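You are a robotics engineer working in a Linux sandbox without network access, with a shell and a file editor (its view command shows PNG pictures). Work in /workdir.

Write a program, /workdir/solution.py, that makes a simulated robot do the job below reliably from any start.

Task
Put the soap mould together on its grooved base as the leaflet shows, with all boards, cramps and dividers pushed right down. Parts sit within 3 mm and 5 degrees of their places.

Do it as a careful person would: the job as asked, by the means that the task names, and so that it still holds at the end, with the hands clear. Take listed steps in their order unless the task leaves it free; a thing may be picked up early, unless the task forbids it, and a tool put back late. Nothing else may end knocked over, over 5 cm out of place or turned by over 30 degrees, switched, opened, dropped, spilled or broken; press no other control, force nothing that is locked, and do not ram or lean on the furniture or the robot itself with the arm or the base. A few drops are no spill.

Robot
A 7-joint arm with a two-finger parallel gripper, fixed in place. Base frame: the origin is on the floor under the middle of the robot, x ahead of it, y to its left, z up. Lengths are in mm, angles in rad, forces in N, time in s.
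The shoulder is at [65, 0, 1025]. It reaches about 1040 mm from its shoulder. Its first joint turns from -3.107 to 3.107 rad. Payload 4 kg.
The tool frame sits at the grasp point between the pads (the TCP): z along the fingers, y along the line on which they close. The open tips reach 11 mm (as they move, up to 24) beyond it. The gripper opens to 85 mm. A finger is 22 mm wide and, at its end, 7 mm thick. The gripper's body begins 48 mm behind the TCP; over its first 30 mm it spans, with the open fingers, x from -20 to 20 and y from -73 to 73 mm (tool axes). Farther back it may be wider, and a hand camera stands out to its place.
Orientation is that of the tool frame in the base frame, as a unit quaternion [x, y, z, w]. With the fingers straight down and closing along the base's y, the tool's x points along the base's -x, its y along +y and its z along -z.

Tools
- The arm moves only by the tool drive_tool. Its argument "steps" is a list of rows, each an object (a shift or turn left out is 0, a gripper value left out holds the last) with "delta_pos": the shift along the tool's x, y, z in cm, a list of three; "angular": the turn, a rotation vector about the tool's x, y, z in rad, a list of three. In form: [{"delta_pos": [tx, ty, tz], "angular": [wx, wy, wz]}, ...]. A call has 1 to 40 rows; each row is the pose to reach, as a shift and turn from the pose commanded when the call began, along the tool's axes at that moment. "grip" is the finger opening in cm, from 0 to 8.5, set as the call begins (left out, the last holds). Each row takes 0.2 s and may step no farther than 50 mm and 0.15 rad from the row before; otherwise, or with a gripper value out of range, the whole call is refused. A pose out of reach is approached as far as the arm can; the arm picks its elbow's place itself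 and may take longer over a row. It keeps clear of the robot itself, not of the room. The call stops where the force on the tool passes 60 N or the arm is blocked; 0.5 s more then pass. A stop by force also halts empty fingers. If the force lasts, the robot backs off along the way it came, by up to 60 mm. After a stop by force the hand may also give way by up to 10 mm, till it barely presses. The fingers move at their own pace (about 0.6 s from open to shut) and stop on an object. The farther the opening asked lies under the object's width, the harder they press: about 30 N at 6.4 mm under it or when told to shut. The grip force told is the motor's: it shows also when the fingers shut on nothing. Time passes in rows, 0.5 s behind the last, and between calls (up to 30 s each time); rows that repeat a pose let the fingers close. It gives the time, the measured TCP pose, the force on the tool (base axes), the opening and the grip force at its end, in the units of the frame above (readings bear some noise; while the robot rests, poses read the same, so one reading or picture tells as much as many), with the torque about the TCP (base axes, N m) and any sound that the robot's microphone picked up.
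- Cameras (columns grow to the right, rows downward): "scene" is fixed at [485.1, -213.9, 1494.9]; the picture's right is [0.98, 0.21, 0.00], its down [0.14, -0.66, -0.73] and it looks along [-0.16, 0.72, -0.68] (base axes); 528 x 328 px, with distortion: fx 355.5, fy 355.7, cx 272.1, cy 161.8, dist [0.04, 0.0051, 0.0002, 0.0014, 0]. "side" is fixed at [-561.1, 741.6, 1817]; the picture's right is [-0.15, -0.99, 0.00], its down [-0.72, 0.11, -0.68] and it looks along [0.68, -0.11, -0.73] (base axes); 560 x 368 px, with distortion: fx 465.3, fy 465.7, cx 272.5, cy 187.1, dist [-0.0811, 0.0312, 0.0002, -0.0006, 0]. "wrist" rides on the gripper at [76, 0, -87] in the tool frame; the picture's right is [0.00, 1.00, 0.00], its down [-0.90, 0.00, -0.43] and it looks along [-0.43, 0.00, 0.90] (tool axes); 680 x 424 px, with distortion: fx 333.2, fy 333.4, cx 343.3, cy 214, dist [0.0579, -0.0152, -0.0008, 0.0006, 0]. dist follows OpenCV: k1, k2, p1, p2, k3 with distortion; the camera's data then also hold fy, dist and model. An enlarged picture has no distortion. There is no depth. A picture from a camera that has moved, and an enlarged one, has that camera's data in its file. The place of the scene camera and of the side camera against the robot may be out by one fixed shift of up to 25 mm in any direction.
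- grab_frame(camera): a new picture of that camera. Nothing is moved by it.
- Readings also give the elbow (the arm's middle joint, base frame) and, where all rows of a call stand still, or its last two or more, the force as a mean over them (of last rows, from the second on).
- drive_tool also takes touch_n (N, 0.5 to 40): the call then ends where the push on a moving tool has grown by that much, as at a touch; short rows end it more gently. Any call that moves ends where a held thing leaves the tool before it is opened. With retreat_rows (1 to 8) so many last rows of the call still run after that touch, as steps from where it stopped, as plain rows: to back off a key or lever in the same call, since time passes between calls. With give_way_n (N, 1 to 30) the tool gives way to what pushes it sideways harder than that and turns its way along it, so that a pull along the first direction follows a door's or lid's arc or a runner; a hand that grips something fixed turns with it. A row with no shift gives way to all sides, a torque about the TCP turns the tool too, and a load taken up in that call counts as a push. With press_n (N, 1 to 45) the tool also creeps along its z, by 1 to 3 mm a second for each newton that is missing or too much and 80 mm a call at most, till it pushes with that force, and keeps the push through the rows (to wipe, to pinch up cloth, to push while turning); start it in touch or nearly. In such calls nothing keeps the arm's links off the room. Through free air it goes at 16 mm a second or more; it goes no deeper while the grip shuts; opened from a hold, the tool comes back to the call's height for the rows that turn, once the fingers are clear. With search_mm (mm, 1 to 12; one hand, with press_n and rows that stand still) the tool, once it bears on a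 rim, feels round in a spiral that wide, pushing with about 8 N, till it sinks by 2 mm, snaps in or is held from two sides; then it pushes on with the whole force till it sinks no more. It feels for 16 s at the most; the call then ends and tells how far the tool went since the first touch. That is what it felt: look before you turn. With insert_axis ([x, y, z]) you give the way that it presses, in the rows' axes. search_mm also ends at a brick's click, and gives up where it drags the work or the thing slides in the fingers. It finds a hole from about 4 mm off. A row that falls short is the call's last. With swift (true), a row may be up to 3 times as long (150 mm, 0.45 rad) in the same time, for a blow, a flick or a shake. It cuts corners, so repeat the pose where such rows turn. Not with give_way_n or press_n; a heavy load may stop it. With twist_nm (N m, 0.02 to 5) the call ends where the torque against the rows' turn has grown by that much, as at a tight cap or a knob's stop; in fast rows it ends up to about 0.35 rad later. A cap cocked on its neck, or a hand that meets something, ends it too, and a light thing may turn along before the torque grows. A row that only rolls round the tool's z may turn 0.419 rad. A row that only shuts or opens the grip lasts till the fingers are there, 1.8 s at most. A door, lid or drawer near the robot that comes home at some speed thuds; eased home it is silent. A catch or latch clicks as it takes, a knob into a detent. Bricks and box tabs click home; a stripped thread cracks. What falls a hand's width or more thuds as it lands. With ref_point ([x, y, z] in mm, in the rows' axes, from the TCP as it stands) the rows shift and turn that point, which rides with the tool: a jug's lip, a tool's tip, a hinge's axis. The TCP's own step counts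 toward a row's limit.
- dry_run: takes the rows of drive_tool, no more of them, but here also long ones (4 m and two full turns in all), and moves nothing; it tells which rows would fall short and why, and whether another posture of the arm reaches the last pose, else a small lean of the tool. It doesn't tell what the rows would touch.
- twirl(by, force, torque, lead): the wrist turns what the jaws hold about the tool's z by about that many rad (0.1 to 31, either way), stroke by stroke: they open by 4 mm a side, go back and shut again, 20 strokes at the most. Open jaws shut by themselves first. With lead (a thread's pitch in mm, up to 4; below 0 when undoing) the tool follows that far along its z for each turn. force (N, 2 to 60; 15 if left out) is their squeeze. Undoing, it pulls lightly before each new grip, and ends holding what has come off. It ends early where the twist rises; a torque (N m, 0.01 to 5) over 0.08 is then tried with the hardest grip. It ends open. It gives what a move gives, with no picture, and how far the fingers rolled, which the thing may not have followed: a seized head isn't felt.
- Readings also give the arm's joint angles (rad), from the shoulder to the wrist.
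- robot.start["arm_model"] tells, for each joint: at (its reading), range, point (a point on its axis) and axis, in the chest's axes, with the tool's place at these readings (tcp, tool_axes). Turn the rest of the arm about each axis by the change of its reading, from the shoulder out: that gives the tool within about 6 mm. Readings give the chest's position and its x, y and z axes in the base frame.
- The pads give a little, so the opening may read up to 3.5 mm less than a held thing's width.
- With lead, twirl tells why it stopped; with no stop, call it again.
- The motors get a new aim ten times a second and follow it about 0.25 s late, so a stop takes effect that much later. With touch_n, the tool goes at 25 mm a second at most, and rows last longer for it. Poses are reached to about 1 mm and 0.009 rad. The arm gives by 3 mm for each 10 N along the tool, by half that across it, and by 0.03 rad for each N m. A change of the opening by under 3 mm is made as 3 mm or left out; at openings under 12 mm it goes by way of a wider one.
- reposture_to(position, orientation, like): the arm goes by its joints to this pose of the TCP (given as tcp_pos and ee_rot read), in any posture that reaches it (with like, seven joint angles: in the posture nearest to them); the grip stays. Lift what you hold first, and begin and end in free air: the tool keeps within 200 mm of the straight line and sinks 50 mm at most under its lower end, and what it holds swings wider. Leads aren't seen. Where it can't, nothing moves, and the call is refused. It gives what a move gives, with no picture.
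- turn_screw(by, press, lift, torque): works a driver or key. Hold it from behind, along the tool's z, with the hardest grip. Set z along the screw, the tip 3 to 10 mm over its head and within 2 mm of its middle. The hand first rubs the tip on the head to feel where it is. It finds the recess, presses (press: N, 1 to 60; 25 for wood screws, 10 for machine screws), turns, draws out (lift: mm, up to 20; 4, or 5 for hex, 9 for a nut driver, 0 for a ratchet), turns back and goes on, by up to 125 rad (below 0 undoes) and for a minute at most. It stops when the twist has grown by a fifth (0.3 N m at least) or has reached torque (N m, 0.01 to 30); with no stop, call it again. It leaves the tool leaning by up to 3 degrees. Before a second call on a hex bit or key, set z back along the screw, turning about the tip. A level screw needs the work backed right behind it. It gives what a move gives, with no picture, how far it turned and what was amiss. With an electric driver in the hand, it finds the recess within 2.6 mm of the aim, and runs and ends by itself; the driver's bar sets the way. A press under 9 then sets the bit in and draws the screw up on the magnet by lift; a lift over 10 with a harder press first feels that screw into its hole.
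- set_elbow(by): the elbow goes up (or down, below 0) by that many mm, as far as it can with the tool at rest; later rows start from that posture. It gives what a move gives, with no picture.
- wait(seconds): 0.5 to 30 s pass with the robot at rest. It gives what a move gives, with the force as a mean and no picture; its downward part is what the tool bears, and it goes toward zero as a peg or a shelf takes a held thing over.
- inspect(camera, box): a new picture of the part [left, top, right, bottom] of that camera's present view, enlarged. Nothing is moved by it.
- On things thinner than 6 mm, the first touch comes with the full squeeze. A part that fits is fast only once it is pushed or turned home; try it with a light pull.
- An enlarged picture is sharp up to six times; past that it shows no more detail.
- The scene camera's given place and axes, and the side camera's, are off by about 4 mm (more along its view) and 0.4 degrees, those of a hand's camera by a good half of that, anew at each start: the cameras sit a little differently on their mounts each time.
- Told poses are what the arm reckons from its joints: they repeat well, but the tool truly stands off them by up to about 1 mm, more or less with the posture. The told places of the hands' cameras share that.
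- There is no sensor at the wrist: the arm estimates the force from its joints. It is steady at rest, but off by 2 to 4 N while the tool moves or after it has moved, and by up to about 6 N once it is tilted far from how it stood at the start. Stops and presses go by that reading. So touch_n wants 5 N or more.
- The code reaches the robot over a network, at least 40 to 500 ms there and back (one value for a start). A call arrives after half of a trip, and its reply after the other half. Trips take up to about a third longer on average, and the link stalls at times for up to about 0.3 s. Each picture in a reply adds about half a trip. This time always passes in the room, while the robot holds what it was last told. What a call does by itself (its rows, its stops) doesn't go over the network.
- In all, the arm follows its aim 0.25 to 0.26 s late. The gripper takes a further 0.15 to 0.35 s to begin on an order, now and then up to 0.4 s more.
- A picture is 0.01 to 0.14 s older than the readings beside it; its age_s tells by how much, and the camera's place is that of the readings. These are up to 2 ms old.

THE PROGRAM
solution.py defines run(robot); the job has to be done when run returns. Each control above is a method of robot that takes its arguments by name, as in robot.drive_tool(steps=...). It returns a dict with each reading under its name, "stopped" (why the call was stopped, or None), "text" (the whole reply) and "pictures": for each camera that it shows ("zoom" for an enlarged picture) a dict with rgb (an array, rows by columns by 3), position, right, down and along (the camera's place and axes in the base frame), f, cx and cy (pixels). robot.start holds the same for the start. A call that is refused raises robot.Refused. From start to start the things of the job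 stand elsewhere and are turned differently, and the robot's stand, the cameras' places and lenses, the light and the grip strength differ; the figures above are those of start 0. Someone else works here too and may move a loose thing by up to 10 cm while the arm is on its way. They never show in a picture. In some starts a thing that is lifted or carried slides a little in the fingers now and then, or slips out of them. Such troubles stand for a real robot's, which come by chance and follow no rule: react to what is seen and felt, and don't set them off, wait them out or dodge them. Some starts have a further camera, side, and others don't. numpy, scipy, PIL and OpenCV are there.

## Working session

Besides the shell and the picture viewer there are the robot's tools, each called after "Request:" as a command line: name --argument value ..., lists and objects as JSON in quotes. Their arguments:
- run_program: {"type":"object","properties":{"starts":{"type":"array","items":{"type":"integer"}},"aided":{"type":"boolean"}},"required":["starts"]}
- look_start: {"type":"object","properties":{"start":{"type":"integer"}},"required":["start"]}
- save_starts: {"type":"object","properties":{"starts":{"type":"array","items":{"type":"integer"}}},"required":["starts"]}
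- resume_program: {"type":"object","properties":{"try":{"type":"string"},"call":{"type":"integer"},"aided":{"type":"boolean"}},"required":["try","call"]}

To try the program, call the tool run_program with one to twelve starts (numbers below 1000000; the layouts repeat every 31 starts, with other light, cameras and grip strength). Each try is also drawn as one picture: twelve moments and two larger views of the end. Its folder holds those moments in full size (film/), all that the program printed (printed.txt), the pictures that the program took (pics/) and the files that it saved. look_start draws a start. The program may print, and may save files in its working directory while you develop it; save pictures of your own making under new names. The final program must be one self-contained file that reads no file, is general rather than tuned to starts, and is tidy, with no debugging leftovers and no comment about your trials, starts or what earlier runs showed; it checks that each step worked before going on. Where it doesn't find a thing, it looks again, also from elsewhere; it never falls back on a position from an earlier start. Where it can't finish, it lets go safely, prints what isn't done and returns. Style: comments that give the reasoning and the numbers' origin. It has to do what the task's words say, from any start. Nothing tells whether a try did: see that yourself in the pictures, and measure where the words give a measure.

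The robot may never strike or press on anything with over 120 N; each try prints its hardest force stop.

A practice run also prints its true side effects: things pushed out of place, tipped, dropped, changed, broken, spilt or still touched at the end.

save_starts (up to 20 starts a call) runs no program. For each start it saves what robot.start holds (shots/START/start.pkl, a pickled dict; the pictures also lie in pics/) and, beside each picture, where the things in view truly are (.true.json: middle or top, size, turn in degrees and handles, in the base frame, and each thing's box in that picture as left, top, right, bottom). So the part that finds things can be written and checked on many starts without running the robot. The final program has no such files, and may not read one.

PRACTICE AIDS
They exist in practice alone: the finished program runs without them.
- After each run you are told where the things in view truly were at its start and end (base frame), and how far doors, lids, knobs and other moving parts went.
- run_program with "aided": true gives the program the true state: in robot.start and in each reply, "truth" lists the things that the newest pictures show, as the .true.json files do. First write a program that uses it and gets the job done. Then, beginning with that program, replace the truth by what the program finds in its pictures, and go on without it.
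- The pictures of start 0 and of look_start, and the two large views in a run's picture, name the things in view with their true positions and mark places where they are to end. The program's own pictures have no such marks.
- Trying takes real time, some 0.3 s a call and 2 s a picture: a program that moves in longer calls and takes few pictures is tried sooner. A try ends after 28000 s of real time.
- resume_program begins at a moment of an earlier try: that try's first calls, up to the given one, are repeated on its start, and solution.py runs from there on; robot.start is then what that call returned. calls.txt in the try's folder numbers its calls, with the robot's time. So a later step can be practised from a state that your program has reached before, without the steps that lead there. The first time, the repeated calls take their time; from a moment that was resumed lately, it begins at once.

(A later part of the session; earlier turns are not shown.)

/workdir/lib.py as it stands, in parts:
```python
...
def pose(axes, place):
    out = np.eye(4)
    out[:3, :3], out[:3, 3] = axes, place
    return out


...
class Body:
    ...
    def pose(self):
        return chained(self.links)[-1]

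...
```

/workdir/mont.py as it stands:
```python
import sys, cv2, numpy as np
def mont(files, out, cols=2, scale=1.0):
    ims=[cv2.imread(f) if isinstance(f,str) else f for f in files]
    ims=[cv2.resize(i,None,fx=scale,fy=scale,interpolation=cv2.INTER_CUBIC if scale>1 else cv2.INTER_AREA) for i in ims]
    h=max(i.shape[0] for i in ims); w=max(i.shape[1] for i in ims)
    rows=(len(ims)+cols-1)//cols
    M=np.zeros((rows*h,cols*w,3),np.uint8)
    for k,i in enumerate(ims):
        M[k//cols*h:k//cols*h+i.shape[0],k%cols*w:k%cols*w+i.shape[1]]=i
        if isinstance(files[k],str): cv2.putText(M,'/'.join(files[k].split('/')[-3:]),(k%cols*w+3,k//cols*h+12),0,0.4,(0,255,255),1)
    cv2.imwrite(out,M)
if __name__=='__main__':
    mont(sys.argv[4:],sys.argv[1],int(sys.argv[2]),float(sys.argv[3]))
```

```bash
cd /workdir && cat src/a_poses.py src/b_shapes.py src/c_fit.py src/d_find.py
```

```text
import functools
import itertools

import cv2
import numpy as np
from scipy import ndimage
from scipy.spatial import cKDTree
from scipy.spatial.transform import Rotation


# ---------------------------------------------------------------------------------------------
# Poses: 4 x 4 matrices, in mm and rad
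# ---------------------------------------------------------------------------------------------

def pose(axes, place):
    out = np.eye(4)
    out[:3, :3], out[:3, 3] = axes, place
    return out


def shift(x=0.0, y=0.0, z=0.0):
    return pose(np.eye(3), (x, y, z))


def turn(x=0.0, y=0.0, z=0.0):
    return pose(cv2.Rodrigues(np.array([x, y, z], float))[0], 0.0)


def offset(six):
    """The pose for a shift and a rotation vector; `difference` is its inverse."""
    return shift(*six[:3]) @ turn(*six[3:])


def inverse(a):
    return pose(a[:3, :3].T, -a[:3, :3].T @ a[:3, 3])


def difference(a, b):
    """Shift and rotation vector that lead from pose a to pose b, in a's axes."""
    step = inverse(a) @ b
    return np.r_[step[:3, 3], Rotation.from_matrix(step[:3, :3]).as_rotvec()]


def carry(a, points):
    return np.asarray(points) @ a[:3, :3].T + a[:3, 3]


def heading(a):
    return np.arctan2(a[1, 0], a[0, 0])


def wrap(angle):
    return (angle + np.pi) % (2 * np.pi) - np.pi


HALF_TURN = turn(z=np.pi)


# ---------------------------------------------------------------------------------------------
# The kit
# ---------------------------------------------------------------------------------------------

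ALL = (-999.0, 999.0)


def around(middle, width):
    return middle - width / 2, middle + width / 2


class Shape:
    """A block with square cuts, each given by its ranges in x, y and z.

    The origin is the middle of the underside; x runs along the block, y across it and z up.
    A board that is grooved on one face has that face toward +y.
    """

    def __init__(self, name, size, cuts=(), one_sided=False):
        self.name, self.one_sided = name, one_sided
        self.length, self.width, self.height = size
        limits = [around(0, self.length), around(0, self.width), (0, self.height)]
        planes = [np.unique(np.clip([limits[a]] + [cut[a] for cut in cuts], *limits[a]))
                  for a in range(3)]
        middles = [(p[1:] + p[:-1]) / 2 for p in planes]
        solid = np.ones([len(m) for m in middles], bool)
        for cut in cuts:
            solid[np.ix_(*[(m > low) & (m < high) for m, (low, high) in zip(middles, cut)])] = False
        self.corners = np.array(list(itertools.product(*limits)))
        self.edges = np.array(list(self._creases(planes, solid)))
        self.boxes = np.array(list(self._boxes(planes, solid)))
        self.outline = np.concatenate([np.linspace(a, b, 2 + int(np.linalg.norm(b - a) / 4))
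                                       for a, b in self.edges])

    @staticmethod
    def _creases(planes, solid):
        """A line of the grid is an edge where one or three of the four cells round it are solid."""
        for a, b, c in ((0, 1, 2), (1, 2, 0), (2, 0, 1)):
            cells = np.pad(solid, 1).transpose(a, b, c)
            for j, k in itertools.product(range(len(planes[b])), range(len(planes[c]))):
                creased = cells[:, j:j + 2, k:k + 2].sum((1, 2)) % 2
                for run in np.flatnonzero(np.diff(creased)).reshape(-1, 2):
                    edge = np.empty((2, 3))
                    edge[:, a], edge[:, b], edge[:, c] = planes[a][run], planes[b][j], planes[c][k]
                    yield edge

    @staticmethod
    def _boxes(planes, solid):
        """A few boxes that fill the shape, for telling what it hides."""
        left = solid.copy()
        while left.any():
            low = np.argwhere(left)[0]
            high = low + 1
            for a, step in enumerate(np.eye(3, dtype=int)):
                while high[a] < solid.shape[a] and solid[tuple(map(slice, low, high + step))].all():
                    high = high + step
            left[tuple(map(slice, low, high))] = False
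            yield [[planes[a][corner[a]] for a in range(3)] for corner in (low, high)]


# The kit's sizes, as measured in enlarged pictures. Every joint has about 1 mm of play.
SIDE_Y = 62.0           # the base's grooves, from its middle line
GROOVE_FLOOR = 15.0     # their floor, over the base's underside
END_X = 122.5           # the sides' upright grooves, from their middle
CRAMP_X = 147.0         # the sides' notches
NOTCH_FLOOR = 54.0      # their floor, over the side's underside
CRAMP_LEG = 24.0        # how far a cramp's legs reach under its bar
CRAMP_SPAN = 139.0      # the room between them
SLOT_X = (-59.0, 0.0, 59.0)               # the long divider's slots
SLOT_DEPTH = 35.0
RACK_X = (-67.5, -22.5, 22.5, 67.5)       # the holder's slots
RACK_FLOOR = 8.0

BASE = Shape("base", (360, 176, 22),
             [(around(0, 327.4), around(s * SIDE_Y, 15), (GROOVE_FLOOR, 99)) for s in (-1, 1)])
SIDE = Shape("long side", (326, 14, 62),
             [(around(s * END_X, 15), (2, 99), ALL) for s in (-1, 1)]
             + [(around(s * CRAMP_X, 17), ALL, (NOTCH_FLOOR, 99)) for s in (-1, 1)], one_sided=True)
END = Shape("short end", (119, 14, 55), [(around(0, 5), (0, 99), ALL)], one_sided=True)
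CRAMP = Shape("cramp", (169, 16, 44), [(around(0, CRAMP_SPAN), ALL, (-9, CRAMP_LEG))])
LONG = Shape("long divider", (243, 4, 70), [(around(x, 5), ALL, (SLOT_DEPTH - 0.5, 99)) for x in SLOT_X])
SHORT = Shape("short divider", (109, 4, 70), [(around(0, 5), ALL, (-9, SLOT_DEPTH + 0.5))])
HOLDER = Shape("holder", (180, 90, 30), [(around(x, 5), ALL, (RACK_FLOOR, 99)) for x in RACK_X])
DIVIDERS = (LONG, SHORT)

LIMB = Shape("upper arm or forearm", (100, 100, 460))
HAND_CAMERA = Shape("hand camera", (66, 96, 66))
PAD = Shape("finger pad", (22, 6.5, 37.5))
# The corners of its tip are rounded, so the edges across them aren't there.
PAD.edges = PAD.edges[(PAD.edges[:, 0, 2] == 0) | (PAD.edges[:, 0, 1] == PAD.edges[:, 1, 1])]


class Hand:
    """The gripper at some opening, as boxes in the tool frame."""

    def __init__(self, opening):
        pad = opening / 2
        # The tips swing on an arc, from 11 mm beyond the TCP when open to 24 mm when shut.
        self.tip = 24 - 13 * (opening / 85) ** 3
        finger = np.array([[(-11, pad, self.tip - 40), (11, pad + 8, self.tip)],
                           [(-11, pad, self.tip - 50), (11, pad + 15, self.tip - 17)],
                           [(-14, pad, self.tip - 60), (14, pad + 26, self.tip - 38)],
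                           [(-20, pad, -90), (20, min(pad + 38, 73), self.tip - 48)],
                           [(-20, pad, -90), (20, min(pad + 55, 73), self.tip - 66)]])
        other = np.sort(finger * [1, -1, 1], axis=1)
        self.boxes = np.array([*finger, *other, [(-40, -45, -310), (40, 45, -70)]])


# ---------------------------------------------------------------------------------------------
# Measuring: the shapes' edges are fitted to the edges in the pictures
# ---------------------------------------------------------------------------------------------

class Link:
    """An uncertain pose: its estimate, what is expected of it and the expected error per axis."""

    def __init__(self, expected, spread=()):
        self.expect(expected, spread)

    def expect(self, expected, spread):
        self.value, self.expected = expected, expected
        self.spread = np.array(spread, float)


def spread(mm, rad):
    return (mm,) * 3 + (rad,) * 3


def chained(links):
    """The pose in the base frame behind each link of a chain."""
    return list(itertools.accumulate((link.value for link in links), np.matmul))


def clearance(shape, place, points):
    """How far the nearest of the points is from a shape at that place; below 0 if it is inside."""
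    points = carry(inverse(place), points).T.copy()
    outside = np.maximum(shape.boxes[:, 0, :, None] - points, points - shape.boxes[:, 1, :, None])
    return outside.max(1).min(initial=99)


class Body:
    """A shape at the end of a chain of links, one of which is its own."""

    def __init__(self, shape, links):
        self.shape, self.links, self.link = shape, links, links[-1]

    def attach(self, links, place, error, pivot=(0, 0, 0)):
        """Hangs the body on another chain. Its own link then turns it about the pivot."""
        self.link = Link(place @ shift(*pivot), error)
        self.links = links + [self.link, Link(inverse(shift(*pivot)))]

    @property
    def pose(self):
        return chained(self.links)[-1]

    def hides(self, points, eye):
        """For each point, whether this body stands between it and the eye."""
        back = inverse(self.pose)
        points, eye = carry(back, points), carry(back, eye)
        enter, leave = 0.0, 1.0
        for axis in range(3):
            # Boxes are taken a hair smaller, so that an edge isn't hidden by its own faces.
            low, high = (self.shape.boxes[:, :, axis] + (0.03, -0.03)).T[:, :, None] - points[:, axis]
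            ray = eye[axis] - points[:, axis] + 1e-9
            low, high = low / ray, high / ray
            enter = np.maximum(enter, np.minimum(low, high))
            leave = np.minimum(leave, np.maximum(low, high))
        return (enter < leave).any(0)

    def overlaps(self, other):
        """Whether the line along this body's upper half runs into the other."""
        line = np.outer(np.linspace(-0.45, 0.45, 30), (self.shape.length, 0, 0))
        line[:, 2] = 0.8 * self.shape.height
        return clearance(other.shape, other.pose, carry(self.pose, line)) < 1.5


def camera_pose(picture):
    axes = np.column_stack([picture[name] for name in ("right", "down", "along")])
    return pose(Rotation.from_matrix(axes).as_matrix(), picture["position"])


class View:
    """A picture without its distortion, and the chain of links that leads to its camera."""

    def __init__(self, picture, links, screens=()):
        self.picture, self.links = picture, links
        self.f, self.middle = picture["f"], np.array([picture["cx"], picture["cy"]])
        self.image = np.asarray(picture["rgb"], np.float32)
        self.size = np.array(self.image.shape[1::-1])
        self.valid = np.ones(self.image.shape[:2], bool)
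        if "dist" in picture:
            plain = np.array([[self.f, 0, self.middle[0]], [0, self.f, self.middle[1]], [0, 0, 1]])
            lens = plain.copy()
            lens[1, 1] = picture["fy"]
            u, v = cv2.initUndistortRectifyMap(lens, np.array(picture["dist"], float), None, plain,
                                               tuple(self.size.tolist()), cv2.CV_32FC1)
            self.image = cv2.remap(self.image, u, v, cv2.INTER_CUBIC, borderMode=cv2.BORDER_REPLICATE)
            self.valid = (u >= 0) & (v >= 0) & (u <= self.size[0] - 1) & (v <= self.size[1] - 1)
        coarse = np.moveaxis(np.mgrid[2:self.size[0]:4, 2:self.size[1]:4], 0, -1)
        eye = self.pose[:3, 3]
        far, behind = eye + 3000 * self.rays(coarse.reshape(-1, 2)), np.zeros(coarse.shape[:2], np.float32)
        for screen in screens:
            behind[screen.hides(far, eye).reshape(behind.shape)] = 1
        self.valid &= cv2.resize(behind.T, tuple(self.size.tolist())) < 0.5
        self.valid = cv2.erode(self.valid.astype(np.uint8), np.ones((9, 9)), borderValue=0) > 0

    @property
    def pose(self):
        return chained(self.links)[-1]

    def project(self, points):
        """The pixels of points in the base frame, and their depths."""
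        local = carry(inverse(self.pose), points)
        depth = np.maximum(local[..., 2], 1.0)
        return self.f * local[..., :2] / depth[..., None] + self.middle, depth

    def rays(self, pixels):
        flat = (pixels - self.middle) / self.f
        return np.concatenate([flat, np.ones_like(flat[..., :1])], -1) @ self.pose[:3, :3].T

    def onto_level(self, pixels, z):
        """Where the pixels' rays meet the level plane at height z."""
        eye, rays = self.pose[:3, 3], self.rays(pixels)
        return eye + rays * (z - eye[2]) / np.minimum(rays[..., 2:], -1e-3)

    def cells(self, points):
        """The rows and columns of points; those outside fall on the picture's invalid rim."""
        pixels = np.clip(np.rint(self.project(points)[0]), 0, self.size - 1).astype(int)
        return pixels[..., 1], pixels[..., 0]

    def sees(self, points, bodies=()):
        """For each point, whether it is in the picture and hidden by neither hand nor bodies."""
        seen = self.valid[self.cells(points)]
        for body in bodies:
            seen[seen] = ~body.hides(points[seen], self.pose[:3, 3])
        return seen

    def colours(self, pixels):
        grid = pixels.reshape(len(pixels), -1, 2).astype(np.float32)
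        out = cv2.remap(self.image, grid, None, cv2.INTER_LINEAR, borderMode=cv2.BORDER_REPLICATE)
        return out.reshape(pixels.shape[:-1] + (3,))

    def redness(self):
        """About -0.08 on the green bench, 0 on the white dividers and over 0.15 on all wood."""
        red, green, _ = cv2.split(cv2.GaussianBlur(self.image, (0, 0), 0.8))
        return (red - green) / (red + green + 8)

    def segments(self):
        """Straight lines in brightness and in hue (dark wood differs from the bench only in hue)."""
        planes = 16 * np.sqrt(self.image[..., 0].clip(0)), 100 + 400 * self.redness
        found = [cv2.createLineSegmentDetector().detect(plane.clip(0, 255).astype(np.uint8))[0]
                 for plane in planes]
        return np.concatenate([np.zeros((0, 2, 2))]
                              + [lines.reshape(-1, 2, 2) for lines in found if lines is not None])

    def slopes(self):
        """How clearly an edge runs near each pixel (0 to 1), with its normal's angle doubled."""
        image = np.log(cv2.GaussianBlur(self.image, (0, 0), 0.7).clip(0) + 20)
        slope = cv2.Sobel(image, -1, 1, 0) / 8 + 1j * cv2.Sobel(image, -1, 0, 1) / 8
        doubled = ndimage.gaussian_filter((slope ** 2).sum(2), 1.3)
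        return doubled / (abs(doubled) + 0.04 ** 2)


class Probes:
    """Short pieces of the bodies' visible edges in one view, each with the contrast across it."""

    PIECE = 12          # px; averaging along a piece brings out faint wood-on-wood edges in the grain
    SCATTER = 0.3       # px; the error of one piece
    ROUNDING = 0.15     # mm; that of a whole edge, since the real ones are rounded by half a millimetre

    def __init__(self, view, bodies, others, reach):
        self.view, self.bodies = view, bodies
        self._lay_out(list(bodies) + list(others))
        if len(self.owner):
            self._read_contrast(reach)

    def _lay_out(self, hiders):
        view = self.view
        edges = np.concatenate([body.shape.edges for body in self.bodies])
        placed = np.concatenate([carry(body.pose, body.shape.edges) for body in self.bodies])
        owner = np.repeat(np.arange(len(self.bodies)), [len(b.shape.edges) for b in self.bodies])
        ends = view.project(placed)[0]
        count = np.linalg.norm(ends[:, 1] - ends[:, 0], axis=1) / self.PIECE
        count = np.clip(np.ceil(count), 1, 80).astype(int)
        edge = np.repeat(np.arange(len(edges)), count)
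        index = np.arange(len(edge)) - np.repeat(np.cumsum(count) - count, count)

        def along(lines, part):
            share = ((index + part) / count[edge])[:, None]
            return lines[edge, 0] + (lines[edge, 1] - lines[edge, 0]) * share

        first, last = along(placed, 0.15), along(placed, 0.85)
        span = view.project(last)[0] - view.project(first)[0]
        length = np.linalg.norm(span, axis=1)
        keep = length > 2
        keep[keep] = view.sees(first[keep], hiders)
        keep[keep] = view.sees(last[keep], hiders)
        self.points, self.edge, self.owner = along(edges, 0.5)[keep], edge[keep], owner[edge[keep]]
        self.pixels, depth = view.project(along(placed, 0.5)[keep])
        self.span, self.px_per_mm = span[keep], view.f / depth
        self.normal = self.span[:, ::-1] * [1, -1] / length[keep, None]
        # Shading shifts a whole edge alike, so a long edge doesn't count for all of its pieces.
        pieces = np.bincount(self.edge, minlength=1)[self.edge]
        self.weight = np.minimum(length[keep] / 7, 1) / (1 + pieces / 8)
        # Two edges under 2.5 px apart blur into one, which then tells little about either.
        a, b = cKDTree(self.pixels).query_pairs(self.PIECE, output_type="ndarray").T
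        gap = self.pixels[a] - self.pixels[b]
        merged = ((self.edge[a] != self.edge[b])
                  & (abs((self.normal[a] * self.normal[b]).sum(1)) > 0.95)
                  & (abs((gap * self.normal[a]).sum(1)) < 2.5)
                  & (np.linalg.norm(gap, axis=1) < 1 + 0.5 * (length[keep][a] + length[keep][b])))
        self.weight[np.r_[a[merged], b[merged]]] *= 0.25
        self.certainty = 1 / (self.SCATTER ** 2 / self.weight + pieces * (self.ROUNDING * self.px_per_mm) ** 2)

    def _read_contrast(self, reach):
        self.radius = int(np.clip(reach * np.median(self.px_per_mm), 3, 60)) + 6
        across = np.arange(-self.radius, self.radius + 1.0)
        grid = (self.pixels[:, None, None] + self.normal[:, None, None] * across[:, None, None]
                + self.span[:, None, None] * np.linspace(-0.5, 0.5, 7)[:, None])
        profile = self.view.colours(grid).mean(2)
        slope = np.linalg.norm(ndimage.gaussian_filter1d(profile, 0.8, 1, order=1), axis=2)
        # Broad slopes are soft shadows and grain. What is left is rated against the brightness
        # nearby, so that an edge in the arm's shadow counts like one in the light.
        sharp = slope - ndimage.grey_opening(slope, size=(1, 11))
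        level = ndimage.uniform_filter1d(np.linalg.norm(profile, axis=2), 7, 1)
        ratio = (sharp / (1.5 + 0.02 * level)) ** 1.5
        self.contrast = ratio / (1 + ratio)
        left, mid, right = slope[:, :-2], slope[:, 1:-1], slope[:, 2:]
        peaks = np.where((mid > left) & (mid >= right), self.contrast[:, 1:-1], 0)
        places = across[1:-1] + np.clip((right - left) / (4 * mid - 2 * (left + right) + 1e-6), -1, 1)
        best = np.argsort(-peaks, axis=1)[:, :6]
        self.peak_at = np.take_along_axis(places, best, 1)
        self.peak_contrast = np.take_along_axis(peaks, best, 1)

    def follow(self):
        """Each piece as things now stand: its place, how far it has moved across itself in the
        picture (px), and how that changes as it moves in the base frame."""
        poses = np.array([body.pose for body in self.bodies])[self.owner]
        places = np.einsum("nij,nj->ni", poses[:, :3, :3], self.points) + poses[:, :3, 3]
        pixels, depth = self.view.project(places)
        moved = ((pixels - self.pixels) * self.normal).sum(1)
        inward = -((pixels - self.view.middle) * self.normal).sum(1)
        gain = np.c_[self.view.f * self.normal, inward] / depth[:, None]
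        return places, moved, gain @ self.view.pose[:3, :3].T

    def jacobian(self, links):
        places, _, gain = self.follow()
        out = np.zeros((len(places), len(links), 6))
        chains = [(body.links, self.owner == i, 1) for i, body in enumerate(self.bodies)]
        for chain, rows, sign in chains + [(self.view.links, self.owner >= 0, -1)]:
            for link, at in zip(chain, chained(chain)):
                if link in links:
                    lever = np.cross(places[rows] - at[:3, 3], gain[rows])
                    out[rows, links.index(link)] += sign * np.c_[gain[rows] @ at[:3, :3],
                                                                 lever @ at[:3, :3]]
        return out.reshape(len(places), -1)

    def match(self, mm):
        """For each piece, the way to the likeliest edge within about that many mm, and its trust."""
        misses = self.peak_at - self.follow()[1][:, None]
        width = np.maximum(mm * self.px_per_mm, 0.8)[:, None]
        trust = self.peak_contrast * np.exp(-0.5 * (misses / width) ** 2)
        best = np.arange(len(misses)), trust.argmax(1)
        return misses[best], trust[best]


def probe(views, bodies, others, reach):
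    sets = (Probes(view, bodies, others, reach) for view in views)
    return [probes for probes in sets if len(probes.owner)]


def fit(views, bodies, links, others=(), reach=1.5):
    """Adjusts the links so that the bodies' edges meet those in the views, from up to about
    `reach` mm off. `others` only hide."""
    prior = np.concatenate([link.spread for link in links]) ** -2.0
    for widths in (np.geomspace(reach, 0.4, 5), (0.4, 0.3, 0.2, 0.2)):
        sets = probe(views, bodies, others, 2.5 * widths[0])
        jacobians = [probes.jacobian(links) for probes in sets]
        for width in widths:
            normal = np.diag(prior)
            pull = prior * np.concatenate([difference(link.value, link.expected) for link in links])
            for probes, jacobian in zip(sets, jacobians):
                miss, trust = probes.match(width)
                weighted = jacobian.T * (trust * probes.certainty)
                normal += weighted @ jacobian
                pull += weighted @ miss
            for link, step in zip(links, np.linalg.solve(normal, pull).reshape(-1, 6)):
                link.value = link.value @ offset(step)


def search(views, bodies, link, steps, others=()):
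    """Which of the link's steps (rows of six) lays the bodies' edges on the most contrast, and by
    how many edge pieces' worth it beats staying. This gets past the neighbouring edges on which
    a fit from farther off would catch."""
    size = max(body.shape.length for body in bodies) / 2
    reach = abs(steps[:, :3]).max() * 1.4 + abs(steps[:, 3:]).max() * size
    score = -1e-3 * np.linalg.norm(steps * spread(1, size), axis=1)     # the shortest in a tie
    for probes in probe(views, bodies, others, reach):
        contrast = np.pad(probes.contrast * probes.weight[:, None], ((0, 0), (1, 1)))
        for gain, row in zip(probes.jacobian([link]), contrast):
            score += row.take((steps @ gain + probes.radius + 1.5).astype(int), mode="clip")
            score -= row[probes.radius + 1]
    return steps[score.argmax()], score.max()


def lattice(**axes):
    """All steps on a grid; each named axis is given as (limit, spacing)."""
    ranges = []
    for name in ("x", "y", "z", "roll", "pitch", "yaw"):
        limit, spacing = axes.get(name, (0, 1))
        count = int(round(limit / spacing))
        ranges.append(np.arange(-count, count + 1) * spacing)
    return np.stack(np.meshgrid(*ranges), -1).reshape(-1, 6)


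def support(views, body, others=(), mm=0.4):
    """How well the body's visible edges show in the views (0 to 1), and how much of it is visible."""
    found = total = 0.0
    for probes in probe(views, [body], others, 2 * mm):
        found += (probes.match(mm)[1] * probes.weight).sum()
        total += probes.weight.sum()
    return found / max(total, 1.0), total


# ---------------------------------------------------------------------------------------------
# Finding: a part's top face is a level rectangle of known size, height and colour
# ---------------------------------------------------------------------------------------------

def rectangles(views, length, width, z):
    """Middles (x + iy) and directions of the rectangles at height z that have one of the views'
    straight lines on a long edge."""
    middles, directions = [np.zeros(0, complex)], [np.zeros(0, complex)]
    for view in views:
        for first, last in view.onto_level(view.segments, z) @ [1, 1j, 0]:
            size = abs(last - first)
            if max(25 + 0.1 * length, 0.6 * width) < size < 1.1 * length:
                along = (last - first) / size
                slack = abs(length - size) / 2 + 2
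                places = np.arange(-slack, slack, 2.5) + np.array([[0.5j], [-0.5j]]) * width
                middles.append((first + last) / 2 + along * places.ravel())
                directions.append(np.full(places.size, along))
    return np.concatenate(middles), np.concatenate(directions)


def at_level(flat, z):
    return np.stack([flat.real, flat.imag, np.full(flat.shape, z)], -1)


def coloured(views, points, white):
    """For each row of points, the share that shows wood, or a divider's white."""
    hits = seen = 0.0
    for view in views:
        cells = view.cells(points)
        if white:
            bench = np.median(view.image[::8, ::8, 2])
            fitting = (abs(view.redness[cells]) < 0.11) & (view.image[cells][..., 2] > 1.7 * bench)
        else:
            fitting = view.redness[cells] > 0.07
        hits, seen = hits + (fitting & view.valid[cells]), seen + view.valid[cells]
    return ((hits + 0.04) / (seen + 0.1)).mean(-1)


def outlined(views, flat, along, z):
    """For each row of points (x + iy), how well edges run through them in the given direction."""
    hits = seen = 0.0
    points, ahead = at_level(flat, z), at_level(flat + along, z)
    for view in views:
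        cells = view.cells(points)
        run = (view.project(ahead)[0] - view.project(points)[0]) @ [1, -1j] + 1e-9
        fitting = np.maximum(-(view.slopes[cells] * (run / abs(run)) ** 2).real, 0)
        hits, seen = hits + fitting * view.valid[cells], seen + view.valid[cells]
    return ((hits + 0.03) / (seen + 0.1)).mean(-1)


def top_faces(views, length, width, z, white=False, count=5):
    """The likeliest places of such a face: (score, pose of its middle), the best first."""
    middles, along = (column[:, None] for column in rectangles(views, length, width, z))
    stations = np.linspace(-0.47, 0.47, 14) * length
    inside = middles + along * (stations + 0.2j * width * (-1) ** np.arange(14))
    score = coloured(views, at_level(inside, z), white)
    middles, along, score = (column[score > 0.55] for column in (middles, along, score))
    for sign in (-1, 1):
        edge = middles + along * (stations + 0.5j * sign * width)
        end = middles + along * (0.5 * sign * length + 1j * width * np.linspace(-0.3, 0.3, 5))
        score = score * outlined(views, edge, along, z) * (0.2 + 0.8 * outlined(views, end, 1j * along, z))
    found = []
    while len(found) < count and score.max(initial=0) > 0.05:
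        best = score.argmax()
        middle, direction = middles[best, 0], along[best, 0]
        found.append((score[best], shift(middle.real, middle.imag, z) @ turn(z=np.angle(direction))))
        apart = (middles[:, 0] - middle) / direction
        score[(abs(apart.real) < length / 3) & (abs(apart.imag) < 3 + width / 3)] = 0
    return found


def face_grooves(views, body):
    """Turns a board that is grooved on one face the right way round: seen from above, the
    grooves are dark gaps in its bright top."""
    shape, link = body.shape, body.link
    gaps = [(x, 4.5, shape.height) for x in (-END_X, END_X)] if shape is SIDE else [(0, 3.5, shape.height)]
    darker = 0.0
    for view, gap in itertools.product(views, gaps):
        pair = carry(body.pose, [gap, np.multiply(gap, (1, -1, 1))])
        if view.sees(pair).all():
            darker += np.diff(view.colours(view.project(pair)[0])[:, 0])[0]
    if darker < 0:
        link.value, link.expected = link.value @ HALF_TURN, link.expected @ HALF_TURN
    return abs(darker)
```

```bash
cd /workdir && cat dev/harness.py lg.sh devbuild.sh build.sh dev/forces.py dev/crop.py dev/show.py; ls runs | tail -12; nproc
```

```text
# ======== dev harness (not part of the final program) ========
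import pickle as _pk, traceback as _tb, time as _time
_LOG=open('log.txt','w'); _REC=[]; _ST={'t':0.0,'n':0}; _FITS=[]
def _log(*a):
    print('%4d %6.1f'%(_ST['n'],_ST['t']),*a,file=_LOG,flush=True)
def _f(v): 
    v=np.asarray(v,float)
    if v.shape==(6,): return '[%.2f %.2f %.2f|%.0f %.0f %.0f]'%(*v[:3],*v[3:]*1000)
    return '['+' '.join('%.1f'%x for x in v)+']'
class _Robot:
    def __init__(s,r):
        s._r=r; s.start=dict(r.start); s.Refused=r.Refused
        if 'arm_model' not in s.start or 'scene' not in s.start.get('pictures',{}):
            s.start.update(r.wait(seconds=0.5)); s.start.setdefault('arm_model',{'point':[[60,0,0],[60,0,0]]})
            s.start['pictures']={c:s.grab_frame(camera=c)['pictures'][c] for c in ('scene','wrist')}
    def __getattr__(s,name):
        fn=getattr(s._r,name)
        def call(**kw):
            r=fn(**kw); _ST['n']+=1; _ST['t']=r.get('time_s',_ST['t'])
            _REC.append((name,kw,{k:(v if k!='pictures' else {c:{a:b for a,b in p.items() if a!='rgb'} for c,p in v.items()}) for k,v in r.items()}))
            if r.get('truth'): _ST['truth']=r['truth']
            if 'tcp_pos' in r:
                extra=[l for l in r['text'].split('\n') if l and l.split(':')[0] not in r and not l.startswith('joints allow')]+[str(r[k]) for k in r if 'sound' in k or 'heard' in k]
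                st=kw.get('steps'); d=_f(np.r_[np.array(st[-1]['delta_pos'])*10,st[-1]['angular']])+'x%d'%len(st) if st else ''
                _log('   ',name[:5],d,{k:round(v,1) if isinstance(v,float) else v for k,v in kw.items() if k!='steps'} or '','F',_f(r['ft_force']),'M',r['moment'],'w',r['grip_width'],(r['stopped'] or '')[:60],*[e[:150] for e in extra if e!=r['stopped']])
            return r
        return call
def _wrap(cls,name,after=None,before=None):
    fn=getattr(cls,name)
    def w(self,*a,**k):
        if before: before(self,*a,**k)
        out=fn(self,*a,**k)
        if after: after(self,out,*a,**k)
        return out
    setattr(cls,name,w)
_init=Trouble.__init__
def _ti(self,*a): _log('TROUBLE',*a); _ST.setdefault('troubles',[]).append('%d:%s'%(_ST['n'],a[0].replace('the arm stopped (stopped in ','').replace('the ','')[:40])); _init(self,*a)
Trouble.__init__=_ti
def _tracked(b,out,view,bodies,*a,**k):
    s=' '.join('%.2f/%.0f'%support([v],bodies[0],b.but(bodies[0])) for v in view); l=bodies[0].link
    _log('  track',bodies[0].shape.name,'held' if bodies[0] is b.held else '',out,s,_f(difference(_ST['before'],l.value)),'' if bodies[0] is b.held else 'top'+_f(difference(b.top.expected,b.top.value)))
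    for i,v in enumerate(view): _FITS.append((_ST['n']-len(view)+1+i,v.pose,[(x.shape.name,x.pose) for x in b.but()]))
_wrap(Bench,'track',_tracked,lambda b,view,bodies,*a,**k:_ST.update(before=bodies[0].link.value))
_NAMES={'grooved mould base':BASE,'long mould side':SIDE,'short mould end':END,'dark wooden cramp':CRAMP,'long white divider':LONG,'short white divider':SHORT}
def _miss(body):
    c=carry(body.pose,(0,0,body.shape.height/2))
    d=[np.array(t['centre'])-c for t in _ST.get('truth',[]) if _NAMES.get(t['name']) is body.shape]
    return min(d,key=np.linalg.norm) if d else None
def _held(b,out,*a):
    x,y=_miss(b.held),_miss(b.base)
    if x is not None and y is not None:
        e=(x-y)@b.held.pose[:3,:3]; _log('  track truth-est',_f(e),'BAD' if abs(e).max()>1.6 else 'True')
_wrap(Bench,'see_held',_held)
def _surveyed(b,out,*a,**k):
    _log('SURVEY level %.1f'%b.level,'mount',_f(difference(b.mount.expected,b.mount.value)),[(x.shape.name,x.pose[:3,3].round().tolist(),round(np.degrees(heading(x.pose)))) for x in b.but(b.held,*b.seated)],'seated',len(b.seated))
_wrap(Bench,'survey',_surveyed)
_wrap(Job,'pick',before=lambda j,part,g:_log('PICK',part.shape.name,_f(part.pose[:3,3]),'x',g.x,'pitch %.2f'%g.pitch,'depth',g.depth,'roll %.2f'%g.at_pick(j.arm,part.pose)[2]))
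def _seats(j): return ' '.join(_f(difference(j.bench.base.pose@s.place,s.part.pose)) for st in j.steps for s in st if s.part)
_wrap(Job,'put',lambda j,out,*a:_log('SEATS',_seats(j)),lambda j,seat,*a:_log('PUT',seat.shape.name,_f(seat.place[:3,3])))
def _where(j,z):
    m=carry(inverse(j.aim(z))@j.part.pose,j.corners)-j.corners
    return 'x %.1f y %.1f %.1f z %.1f %.1f'%(m[0,0],*m[:,1],*m[:,2])
_wrap(Fitting,'line_up',lambda j,out,z:_log(' lined %.0f'%z,_where(j,z)))
def _sunk(j,out,z):
    _log(' sunk %.0f'%z,_where(j,z),'F',_f(j.arm.force@j.part.pose[:3,:3]),'' if out else 'MISS')
    if not out: _ST.setdefault('troubles',[]).append('%d:%s@%.0f'%(_ST['n'],j.part.shape.name[-7:],z))
_wrap(Fitting,'sink',_sunk)
_wrap(Bench,'place_scene_camera',lambda b,out:_log('SCENE',_f(difference(b.scene.links[1].expected,b.scene.links[1].value))))
_wrap(Job,'__init__',lambda j,*a:_ST.update(job=j))
_run=run
def run(robot):
    t=_time.time()
    try: _run(_Robot(robot))
    except Exception: print(_tb.format_exc()[-160:]); _log(_tb.format_exc())
    finally:
        _pk.dump((robot.start,_REC,_FITS),open('rec.pkl','wb'))
        print('real %.0f s'%(_time.time()-t),_ST.get('troubles',''))
#!/bin/bash
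# lg.sh run from to [all]: compact log
if [ -z "$4" ]; then f='track.*True'; else f='^$'; fi
awk -v a=$2 -v b=$3 '$1>=a && $1<=b' /workdir/runs/$1/log.txt | grep -v "$f" | sed -E 's/ M \[[^]]*\]//; s/\.00//g; s/: the force on the tool changed.*//; s/ +/ /g; s/-0([] |])/0\1/g' | cut -c1-${W:-150}
#!/bin/bash
cd /workdir; ./build.sh && cat lib.py dev/harness.py > solution.py
#!/bin/bash
# concatenates src/*.py into $1 (default lib.py)
cd /workdir
out=${1:-lib.py}
cat src/[0-9a-z]_*.py > $out
python3 - "$out" <<'PY'
import sys
p=sys.argv[1]; s=open(p).read().rstrip()+"\n"; open(p,'w').write(s); compile(s,p,'exec')
PY
# python3 dev/forces.py run from to : force in the hand's level axes, held part's corners in the base's frame
from viz import *
d=sys.argv[1]; start,REC,FITS=pickle.load(open('runs/'+d+'/rec.pkl','rb'))
S={s.name:s for s in (BASE,SIDE,END,CRAMP,LONG,SHORT,HOLDER)}
for n in range(int(sys.argv[2]),int(sys.argv[3])+1):
    name,kw,r=REC[n-1]
    if 'steps' in kw:
        T=pose(Rotation.from_quat(r['ee_rot']).as_matrix(),r['tcp_pos']); R=turn(z=heading(T))[:3,:3]
        st=kw['steps'][-1]
        print(n,'step',np.round(T[:3,:3]@np.array(st['delta_pos'])*10@R,1),'F',np.round(np.array(r['ft_force'])@R,1),'M',np.round(np.array(r['moment'])@R,2),'stop' if r['stopped'] else '')
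    f=[x for x in FITS if x[0]==n]
    if f and name=='inspect':
        B=f[-1][2]; b=inverse(B[0][1])
        if len(sys.argv)>4: print('    sides',[np.round(carry(b@p,[(x,-7,54) for x in (-147,147)])[:,1],1).tolist() for a,p in B[1:3]],'held',np.round(carry(b@B[-1][1],[(x,0,0) for x in (-69.5,69.5)]),1).tolist())
# python3 dev/crop.py run cols scale gain call:x0,y0,x1,y1 ... -> tmp/a.png (no overlay)
from viz import *
import glob,os
d='runs/'+sys.argv[1]; start,REC,FITS=pickle.load(open(d+'/rec.pkl','rb'))
FILES=sorted([f for f in glob.glob(d+'/pics/*.png') if '/000_' not in f],key=lambda f:int(os.path.basename(f).split('_')[0]))
ims=[]
for a in sys.argv[5:]:
    n,*b=a.split(':'); n=int(n)
    while not REC[n-1][2].get('pictures'): n-=1
    im=cv2.imread(FILES[sum(1 for r in REC[:n] if r[2].get('pictures'))-1])
    if b: x0,y0,x1,y1=map(int,b[0].split(',')); im=im[y0:y1,x0:x1]
    s=float(sys.argv[3]); im=(255*(im/255.)**(1/float(sys.argv[4]))).astype(np.uint8)
    im=cv2.resize(im,None,fx=s,fy=s,interpolation=cv2.INTER_CUBIC); cv2.putText(im,str(n),(5,20),0,0.7,(0,255,255),2); ims.append(im)
mont(ims,'tmp/a.png',int(sys.argv[2]))
# python3 dev/show.py run_dir cols scale call...   : overlays of the fitted state at those calls
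from viz import *
import glob,json,os
d=sys.argv[1]; start,REC,FITS=pickle.load(open(d+'/rec.pkl','rb'))
S={s.name:s for s in (BASE,SIDE,END,CRAMP,LONG,SHORT,HOLDER)}
FILES=sorted([f for f in glob.glob(d+'/pics/*.png') if '/000_' not in f],key=lambda f:int(os.path.basename(f).split('_')[0]))
def picture(n):
    c,P=list(REC[n-1][2]['pictures'].items())[0]; P=dict(P)
    P['rgb']=cv2.imread(FILES[sum(1 for r in REC[:n] if r[2].get('pictures'))-1])[...,::-1]; return P
ims=[]
if os.path.exists('tmp/a.png'): os.remove('tmp/a.png')
for n in map(int,sys.argv[4:]):
    while not REC[n-1][2].get('pictures'): n-=1
    f=[x for x in FITS if x[0]==n]
    v=View(picture(n),[Link(f[-1][1] if f else camera_pose(picture(n)),POSTURE)])
    im=draw(v,[Body(S[a],[Link(p,POSTURE)]) for a,p in (f[-1][2] if f else [])],scale=float(sys.argv[3]),col=(255,255,0))
    cv2.putText(im,str(n),(5,20),0,0.7,(0,255,255),2); ims.append(im)
mont(ims,'tmp/a.png',int(sys.argv[2]))
019_start23
019_start8
020_start8
021_start23
021_start8
022_start23
023_start0
023_start14
023_start16
023_start2
023_start23
023_start5
2
```

```bash
cd /workdir && for s in 0 23 5 14 2 16; do echo "== $s"; grep -n "PUT cramp" runs/023_start$s/log.txt | head -2; done; echo; grep -h -B3 "sunk 45" runs/023_start0/log.txt | grep -v "track" | cut -c1-200 | head; for s in 0 23 5 14 2 16; do echo "== $s"; grep "sunk 45\|drive.*touch_n': 14" runs/023_start$s/log.txt | grep -B1 "sunk 45" | head -6 | cut -c1-170; done
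```

```text
== 0
189: 162  225.8 PUT cramp [-147.0 0.0 45.0]
237: 198  257.6 PUT cramp [147.0 0.0 45.0]
== 23
195: 173  289.7 PUT cramp [147.0 0.0 45.0]
== 5
184: 154  245.5 PUT cramp [147.0 0.0 45.0]
282: 231  318.6 PUT cramp [-147.0 0.0 45.0]
== 14
190: 181  274.4 PUT cramp [147.0 0.0 45.0]
222: 224  359.8 PUT cramp [147.0 0.0 45.0]
== 2
189: 167  212.4 PUT cramp [147.0 0.0 45.0]
324: 295  325.1 PUT cramp [147.0 0.0 45.0]
== 16
192: 168  238.9 PUT cramp [147.0 0.0 45.0]
334: 305  384.5 PUT cramp [147.0 0.0 45.0]

 184  242.1  sunk 45 x -0.2 y -0.1 0.2 z -0.4 0.1 F [-2.2 -0.1 7.4] 
--
 225  276.2  sunk 45 x -0.2 y 0.0 -0.0 z 0.6 -0.3 F [2.4 0.9 7.5] 
== 0
 182  242.1     drive [-0.33 -0.04 15.36|0 0 0]x7 {'touch_n': 14.0} F [-1.5 -1.6 7.4] M [-0.03, -0.09, 0.33] w 15.9 
 184  242.1  sunk 45 x -0.2 y -0.1 0.2 z -0.4 0.1 F [-2.2 -0.1 7.4] 
--
 223  276.2     drive [2.37 0.11 15.54|0 0 0]x7 {'touch_n': 14.0} F [-1.1 -2.3 7.5] M [-0.17, 0.07, 0.28] w 15.9 
 225  276.2  sunk 45 x -0.2 y 0.0 -0.0 z 0.6 -0.3 F [2.4 0.9 7.5] 
== 23
 196  317.5     drive [-0.10 -0.07 14.80|0 0 0]x6 {'touch_n': 14.0} F [-0.5 -1.5 9.4] M [-0.13, 0.26, 0.12] w 15.9 
 198  317.5  sunk 45 x 0.3 y 0.0 -0.3 z 2.4 0.7 F [1.4 0.9 9.4] MISS
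 205  326.3     drive [-0.14 -0.02 9.30|0 0 0]x4 {'touch_n': 14.0} F [0.4 0.5 4.2] M [-0.28, 0.29, 0.05] w 15.9 
 207  326.3  sunk 45 x -0.1 y 0.2 -0.5 z 2.2 1.9 F [-0.6 -0.2 4.2] MISS
 216  336.9     drive [-0.15 0.07 9.25|0 0 0]x4 {'touch_n': 14.0} F [-0.1 -1.1 5.6] M [-0.26, 0.09, 0.12] w 15.9 
 218  336.9  sunk 45 x -0.2 y -0.4 -0.8 z 2.2 1.8 F [0.7 0.7 5.6] MISS
== 5
 175  266.3     drive [-0.15 0.03 14.45|0 0 0]x6 {'touch_n': 14.0} F [-1.3 -0.7 -0.6] M [-0.01, -0.17, -0.1] w 16.0 stopped in row 6: the force on the tool changed by as 
 177  266.3  sunk 45 x -0.5 y 0.1 -0.1 z 6.6 6.1 F [-1.5 0.3 -0.6] MISS
 182  272.2     drive [-0.09 -0.04 12.45|0 0 0]x5 {'touch_n': 14.0} F [-2.1 -0.1 -0.3] M [0.15, -0.29, -0.02] w 16.0 stopped in row 5: the force on the tool changed by as
 184  272.2  sunk 45 x -0.6 y -0.1 -0.1 z 6.4 5.9 F [-1.7 1.2 -0.3] MISS
 195  282.1     drive [-0.22 0.03 12.62|0 0 0]x6 {'touch_n': 14.0} F [-1.1 -0.9 8.1] M [-0.15, -0.15, -0.02] w 16.0 
 197  282.1  sunk 45 x -0.0 y 0.2 -0.4 z 3.3 5.1 F [-1.5 -0.0 8.1] MISS
== 14
 243  378.8     drive [-0.14 -0.03 15.37|0 0 0]x7 {'touch_n': 14.0} F [-2.5 -4.7 14.9] M [0.08, 0.1, 0.09] w 16.0 
 245  378.8  sunk 45 x 0.4 y -0.4 -0.2 z 5.5 6.8 F [4.7 2.2 14.9] MISS
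 252  385.8     drive [-0.11 -0.05 13.37|0 0 0]x6 {'touch_n': 14.0} F [-2.3 -5.9 9.7] M [-0.1, 0.63, 0.12] w 16.0 
 254  385.8  sunk 45 x 0.6 y -0.1 -0.4 z 5.6 6.0 F [5.4 3.3 9.7] MISS
 276  402.1     drive [-0.17 -0.01 13.46|0 0 0]x6 {'touch_n': 14.0} F [-5.3 -6.5 10.8] M [-0.29, 0.27, -0.17] w 16.0 
 278  402.1  sunk 45 x 0.9 y -0.6 -1.2 z 5.4 4.9 F [8.2 1.9 10.8] MISS
== 2
 188  229.0     drive [-0.19 0.09 15.72|0 0 0]x7 {'touch_n': 14.0} F [0.3 -2.0 15.4] M [-0.18, 0.31, 0.13] w 15.9 
 190  229.0  sunk 45 x 0.3 y -0.2 -0.5 z 12.1 0.8 F [2.4 1.4 15.3] MISS
--
 229  251.3     drive [-1.42 -0.10 15.12|0 0 0]x7 {'touch_n': 14.0} F [0.3 0.6 -0.1] M [-0.34, 0.18, 0.23] w 15.9 stopped in row 7: the force on the tool changed by as mu
 231  251.3  sunk 45 x -0.3 y -0.2 -0.1 z 6.3 3.0 F [-0.7 -0.1 -0.1] MISS
 238  256.8     drive [-1.40 -0.04 13.83|0 0 0]x6 {'touch_n': 14.0} F [-0.5 -0.3 9.3] M [-0.29, 0.25, 0.02] w 15.9 
== 16
 187  258.1     drive [0.03 0.02 15.20|0 0 0]x7 {'touch_n': 14.0} F [0.2 1.6 1.1] M [-0.34, 0.08, -0.01] w 16.1 stopped in row 5: the force on the tool changed by as much
 189  258.1  sunk 45 x 0.4 y -0.3 -0.2 z 11.2 10.8 F [1.2 1.0 1.1] MISS
--
 210  274.3     drive [0.03 0.09 14.98|0 0 0]x6 {'touch_n': 14.0} F [0.8 2.1 1.4] M [-0.4, 0.08, 0.05] w 16.1 stopped in row 6: the force on the tool changed by as much a
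 212  274.3  sunk 45 x 0.4 y -0.4 -0.2 z 6.4 5.2 F [2.0 1.0 1.4] MISS
 228  287.5     drive [-0.22 -0.03 13.53|0 0 0]x6 {'touch_n': 14.0} F [0.8 1.0 0.3] M [-0.2, 0.11, 0.09] w 16.1 stopped in row 6: the force on the tool changed by as much
```

```bash
cd /workdir && cat > dev/stroke.py <<'E'
# python3 dev/stroke.py run from to : commanded vs measured vertical move
from viz import *
d=sys.argv[1]; start,REC,FITS=pickle.load(open('runs/'+d+'/rec.pkl','rb'))
last=None
for n,(name,kw,r) in enumerate(REC,1):
    if 'steps' in kw:
        T=pose(Rotation.from_quat(r['ee_rot']).as_matrix(),r['tcp_pos'])
        if int(sys.argv[2])<=n<=int(sys.argv[3]):
            print(n,'cmd dz %.1f'%(T[:3,:3]@np.array(kw['steps'][-1]['delta_pos'])*10)[2],'meas dz %.1f'%(T[2,3]-last),'z %.1f'%T[2,3],'F',r['ft_force'],'g',r['gripper_force'],(r['stopped'] or '')[:int(sys.argv[4]) if len(sys.argv)>4 else 20])
        last=T[2,3]
E
python3 dev/stroke.py 023_start14 238 256; python3 dev/stroke.py 023_start16 185 192 400;  python3 dev/stroke.py 023_start2 186 192; grep -h "PICK cramp" runs/023_start*/log.txt; ./lg.sh 023_start14 112 119; ./lg.sh 023_start14 176 184;  ./lg.sh 023_start14 243 246 all
```

```text
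238 cmd dz -0.6 meas dz 0.4 z 849.5 F [1.5, -1.6, 0.5] g 41.0 
241 cmd dz -0.4 meas dz -0.2 z 849.3 F [-0.5, -1.2, 2.3] g 40.9 
243 cmd dz -15.4 meas dz -5.1 z 844.2 F [-2.5, -4.7, 14.9] g 41.4 
246 cmd dz 4.0 meas dz -0.2 z 844.0 F [-1.3, -2.9, 10.0] g 40.7 
247 cmd dz 10.2 meas dz 2.9 z 846.9 F [0.2, -0.9, -1.8] g 41.1 
250 cmd dz 1.3 meas dz 0.9 z 847.8 F [-1.4, -2.9, -1.9] g 41.0 
252 cmd dz -13.4 meas dz -3.8 z 844.0 F [-2.3, -5.9, 9.7] g 40.6 
255 cmd dz 4.0 meas dz 0.0 z 844.0 F [-1.6, -4.5, 4.8] g 40.9 
256 cmd dz 7.3 meas dz 2.0 z 846.0 F [0.5, -1.6, -2.0] g 41.1 
187 cmd dz -15.2 meas dz 0.4 z 851.2 F [0.2, 1.6, 1.1] g 39.9 stopped in row 5: the force on the tool changed by as much as was asked; the commanded pose now lies on the row's line, as far along as the tool got
190 cmd dz 4.0 meas dz 2.9 z 854.1 F [0.1, 1.2, -1.3] g 39.7 
191 cmd dz -0.8 meas dz -0.7 z 853.4 F [0.4, 0.9, -1.3] g 39.3 
186 cmd dz -0.3 meas dz -0.1 z 856.1 F [0.5, -1.3, 2.7] g 37.0 
188 cmd dz -15.7 meas dz -6.7 z 849.4 F [0.3, -2.0, 15.4] g 37.0 
191 cmd dz 4.0 meas dz -0.2 z 849.2 F [0.7, -1.0, 10.1] g 36.8 
192 cmd dz 16.1 meas dz 9.8 z 859.0 F [0.5, 0.2, -3.2] g 36.5 
 152  214.7 PICK cramp [412.4 372.2 741.2] x 10 pitch 0.00 depth 10 roll 0.00
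 188  246.2 PICK cramp [270.4 522.4 741.0] x 5 pitch -0.15 depth 10 roll 0.00
 171  260.6 PICK cramp [341.3 413.5 735.8] x 5 pitch 0.00 depth 10 roll 0.00
 214  334.2 PICK cramp [461.3 266.1 735.1] x 5 pitch 0.00 depth 10 roll 0.00
 158  225.1 PICK cramp [303.8 306.0 737.9] x 5 pitch 0.00 depth 10 roll 0.00
 157  201.4 PICK cramp [279.3 387.2 741.7] x 10 pitch 0.00 depth 10 roll 0.00
 163  272.4 PICK cramp [415.3 143.6 739.7] x 10 pitch 0.00 depth 10 roll 0.00
 144  231.6 PICK cramp [321.3 337.9 736.8] x 5 pitch 0.00 depth 10 roll 0.00
 221  304.1 PICK cramp [449.2 178.6 736.9] x 5 pitch 0.00 depth 10 roll 0.00
 112 178.8 lined 80 x 0.2 y 0.3 -0.2 z -0.2 -0.1
 113 180.8 drive [0 -0.02 8.84|0 0 0]x4 {'touch_n': 14.0} F [-0.1 -0.7 0.2] w 14.0 
 115 180.8 sunk 71 x -0.1 y -0.1 -0.4 z -0.1 -0.4 F [0.5 0.5 0.2] 
 116 182.8 drive [0 -0.05 17.70|0 0 0]x8 {'touch_n': 14.0} F [0.2 -0.4 0.7] w 0.0 stopped in row 4: the held thing left the tool; the commande
 118 182.8 TROUBLE the short end is not in the fingers
 119 185.9 drive [-0.03 0.26 -192.60|29 83 0]x8 F [1.2 -0.2 0.6] w 0.0 
 176 270.1 drive [0.11 0.10 17.23|1 0 -3]x5 {'touch_n': 10.0} F [1.6 -0.2 1.7] w 28.0 
 178 272.3 drive [0 0 0|0 0 0]x4 {'grip': 0.0} F [1.9 -0.1 2.0] w 16.0 
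 181 274.4 drive [-0.01 -0.01 -30|0 0 0]x3 F [0.2 -0.5 0.0] w 16.0 
 181 274.4 PUT cramp [147.0 0.0 45.0]
 182 276.4 drive [0.10 0.14 -96.88|-1 5 1]x6 F [0.3 -1.5 0.3] w 16.0 
 183 277.7 drive [41.07 184.85 0.25|-9 2 1738]x17 F [0.3 -1.2 -0.1] w 0.0 stopped in row 4: the held thing left the tool; the commande thud
 183 277.7 TROUBLE the arm stopped (stopped in row 4: the held thing left the tool; the commanded pose is now the measured one)
 184 279.7 drive [0.65 -0.38 -125.20|0 0 0]x6 F [1.3 -0.3 0.0] w 0.0 
 243 378.8 drive [-0.14 -0.03 15.37|0 0 0]x7 {'touch_n': 14.0} F [-2.5 -4.7 14.9] w 16.0 
 245 378.8 track base True 0.89/17 0.64/35 [0.06 -0.20 0|0 0 0] top[0.68 0.02 -0.09|-1 3 0]
 245 378.8 track cramp held True 0.78/14 0.49/29 [-0.02 -0.10 -0.03|0 0 -2] 
 245 378.8 track truth-est [-0.4 0.4 -0.3] True
 245 378.8 sunk 45 x 0.4 y -0.4 -0.2 z 5.5 6.8 F [4.7 2.2 14.9] MISS
 246 380.7 drive [0.04 0.01 -4|0 0 0]x2 F [-1.3 -2.9 10.0] w 16.0 
```

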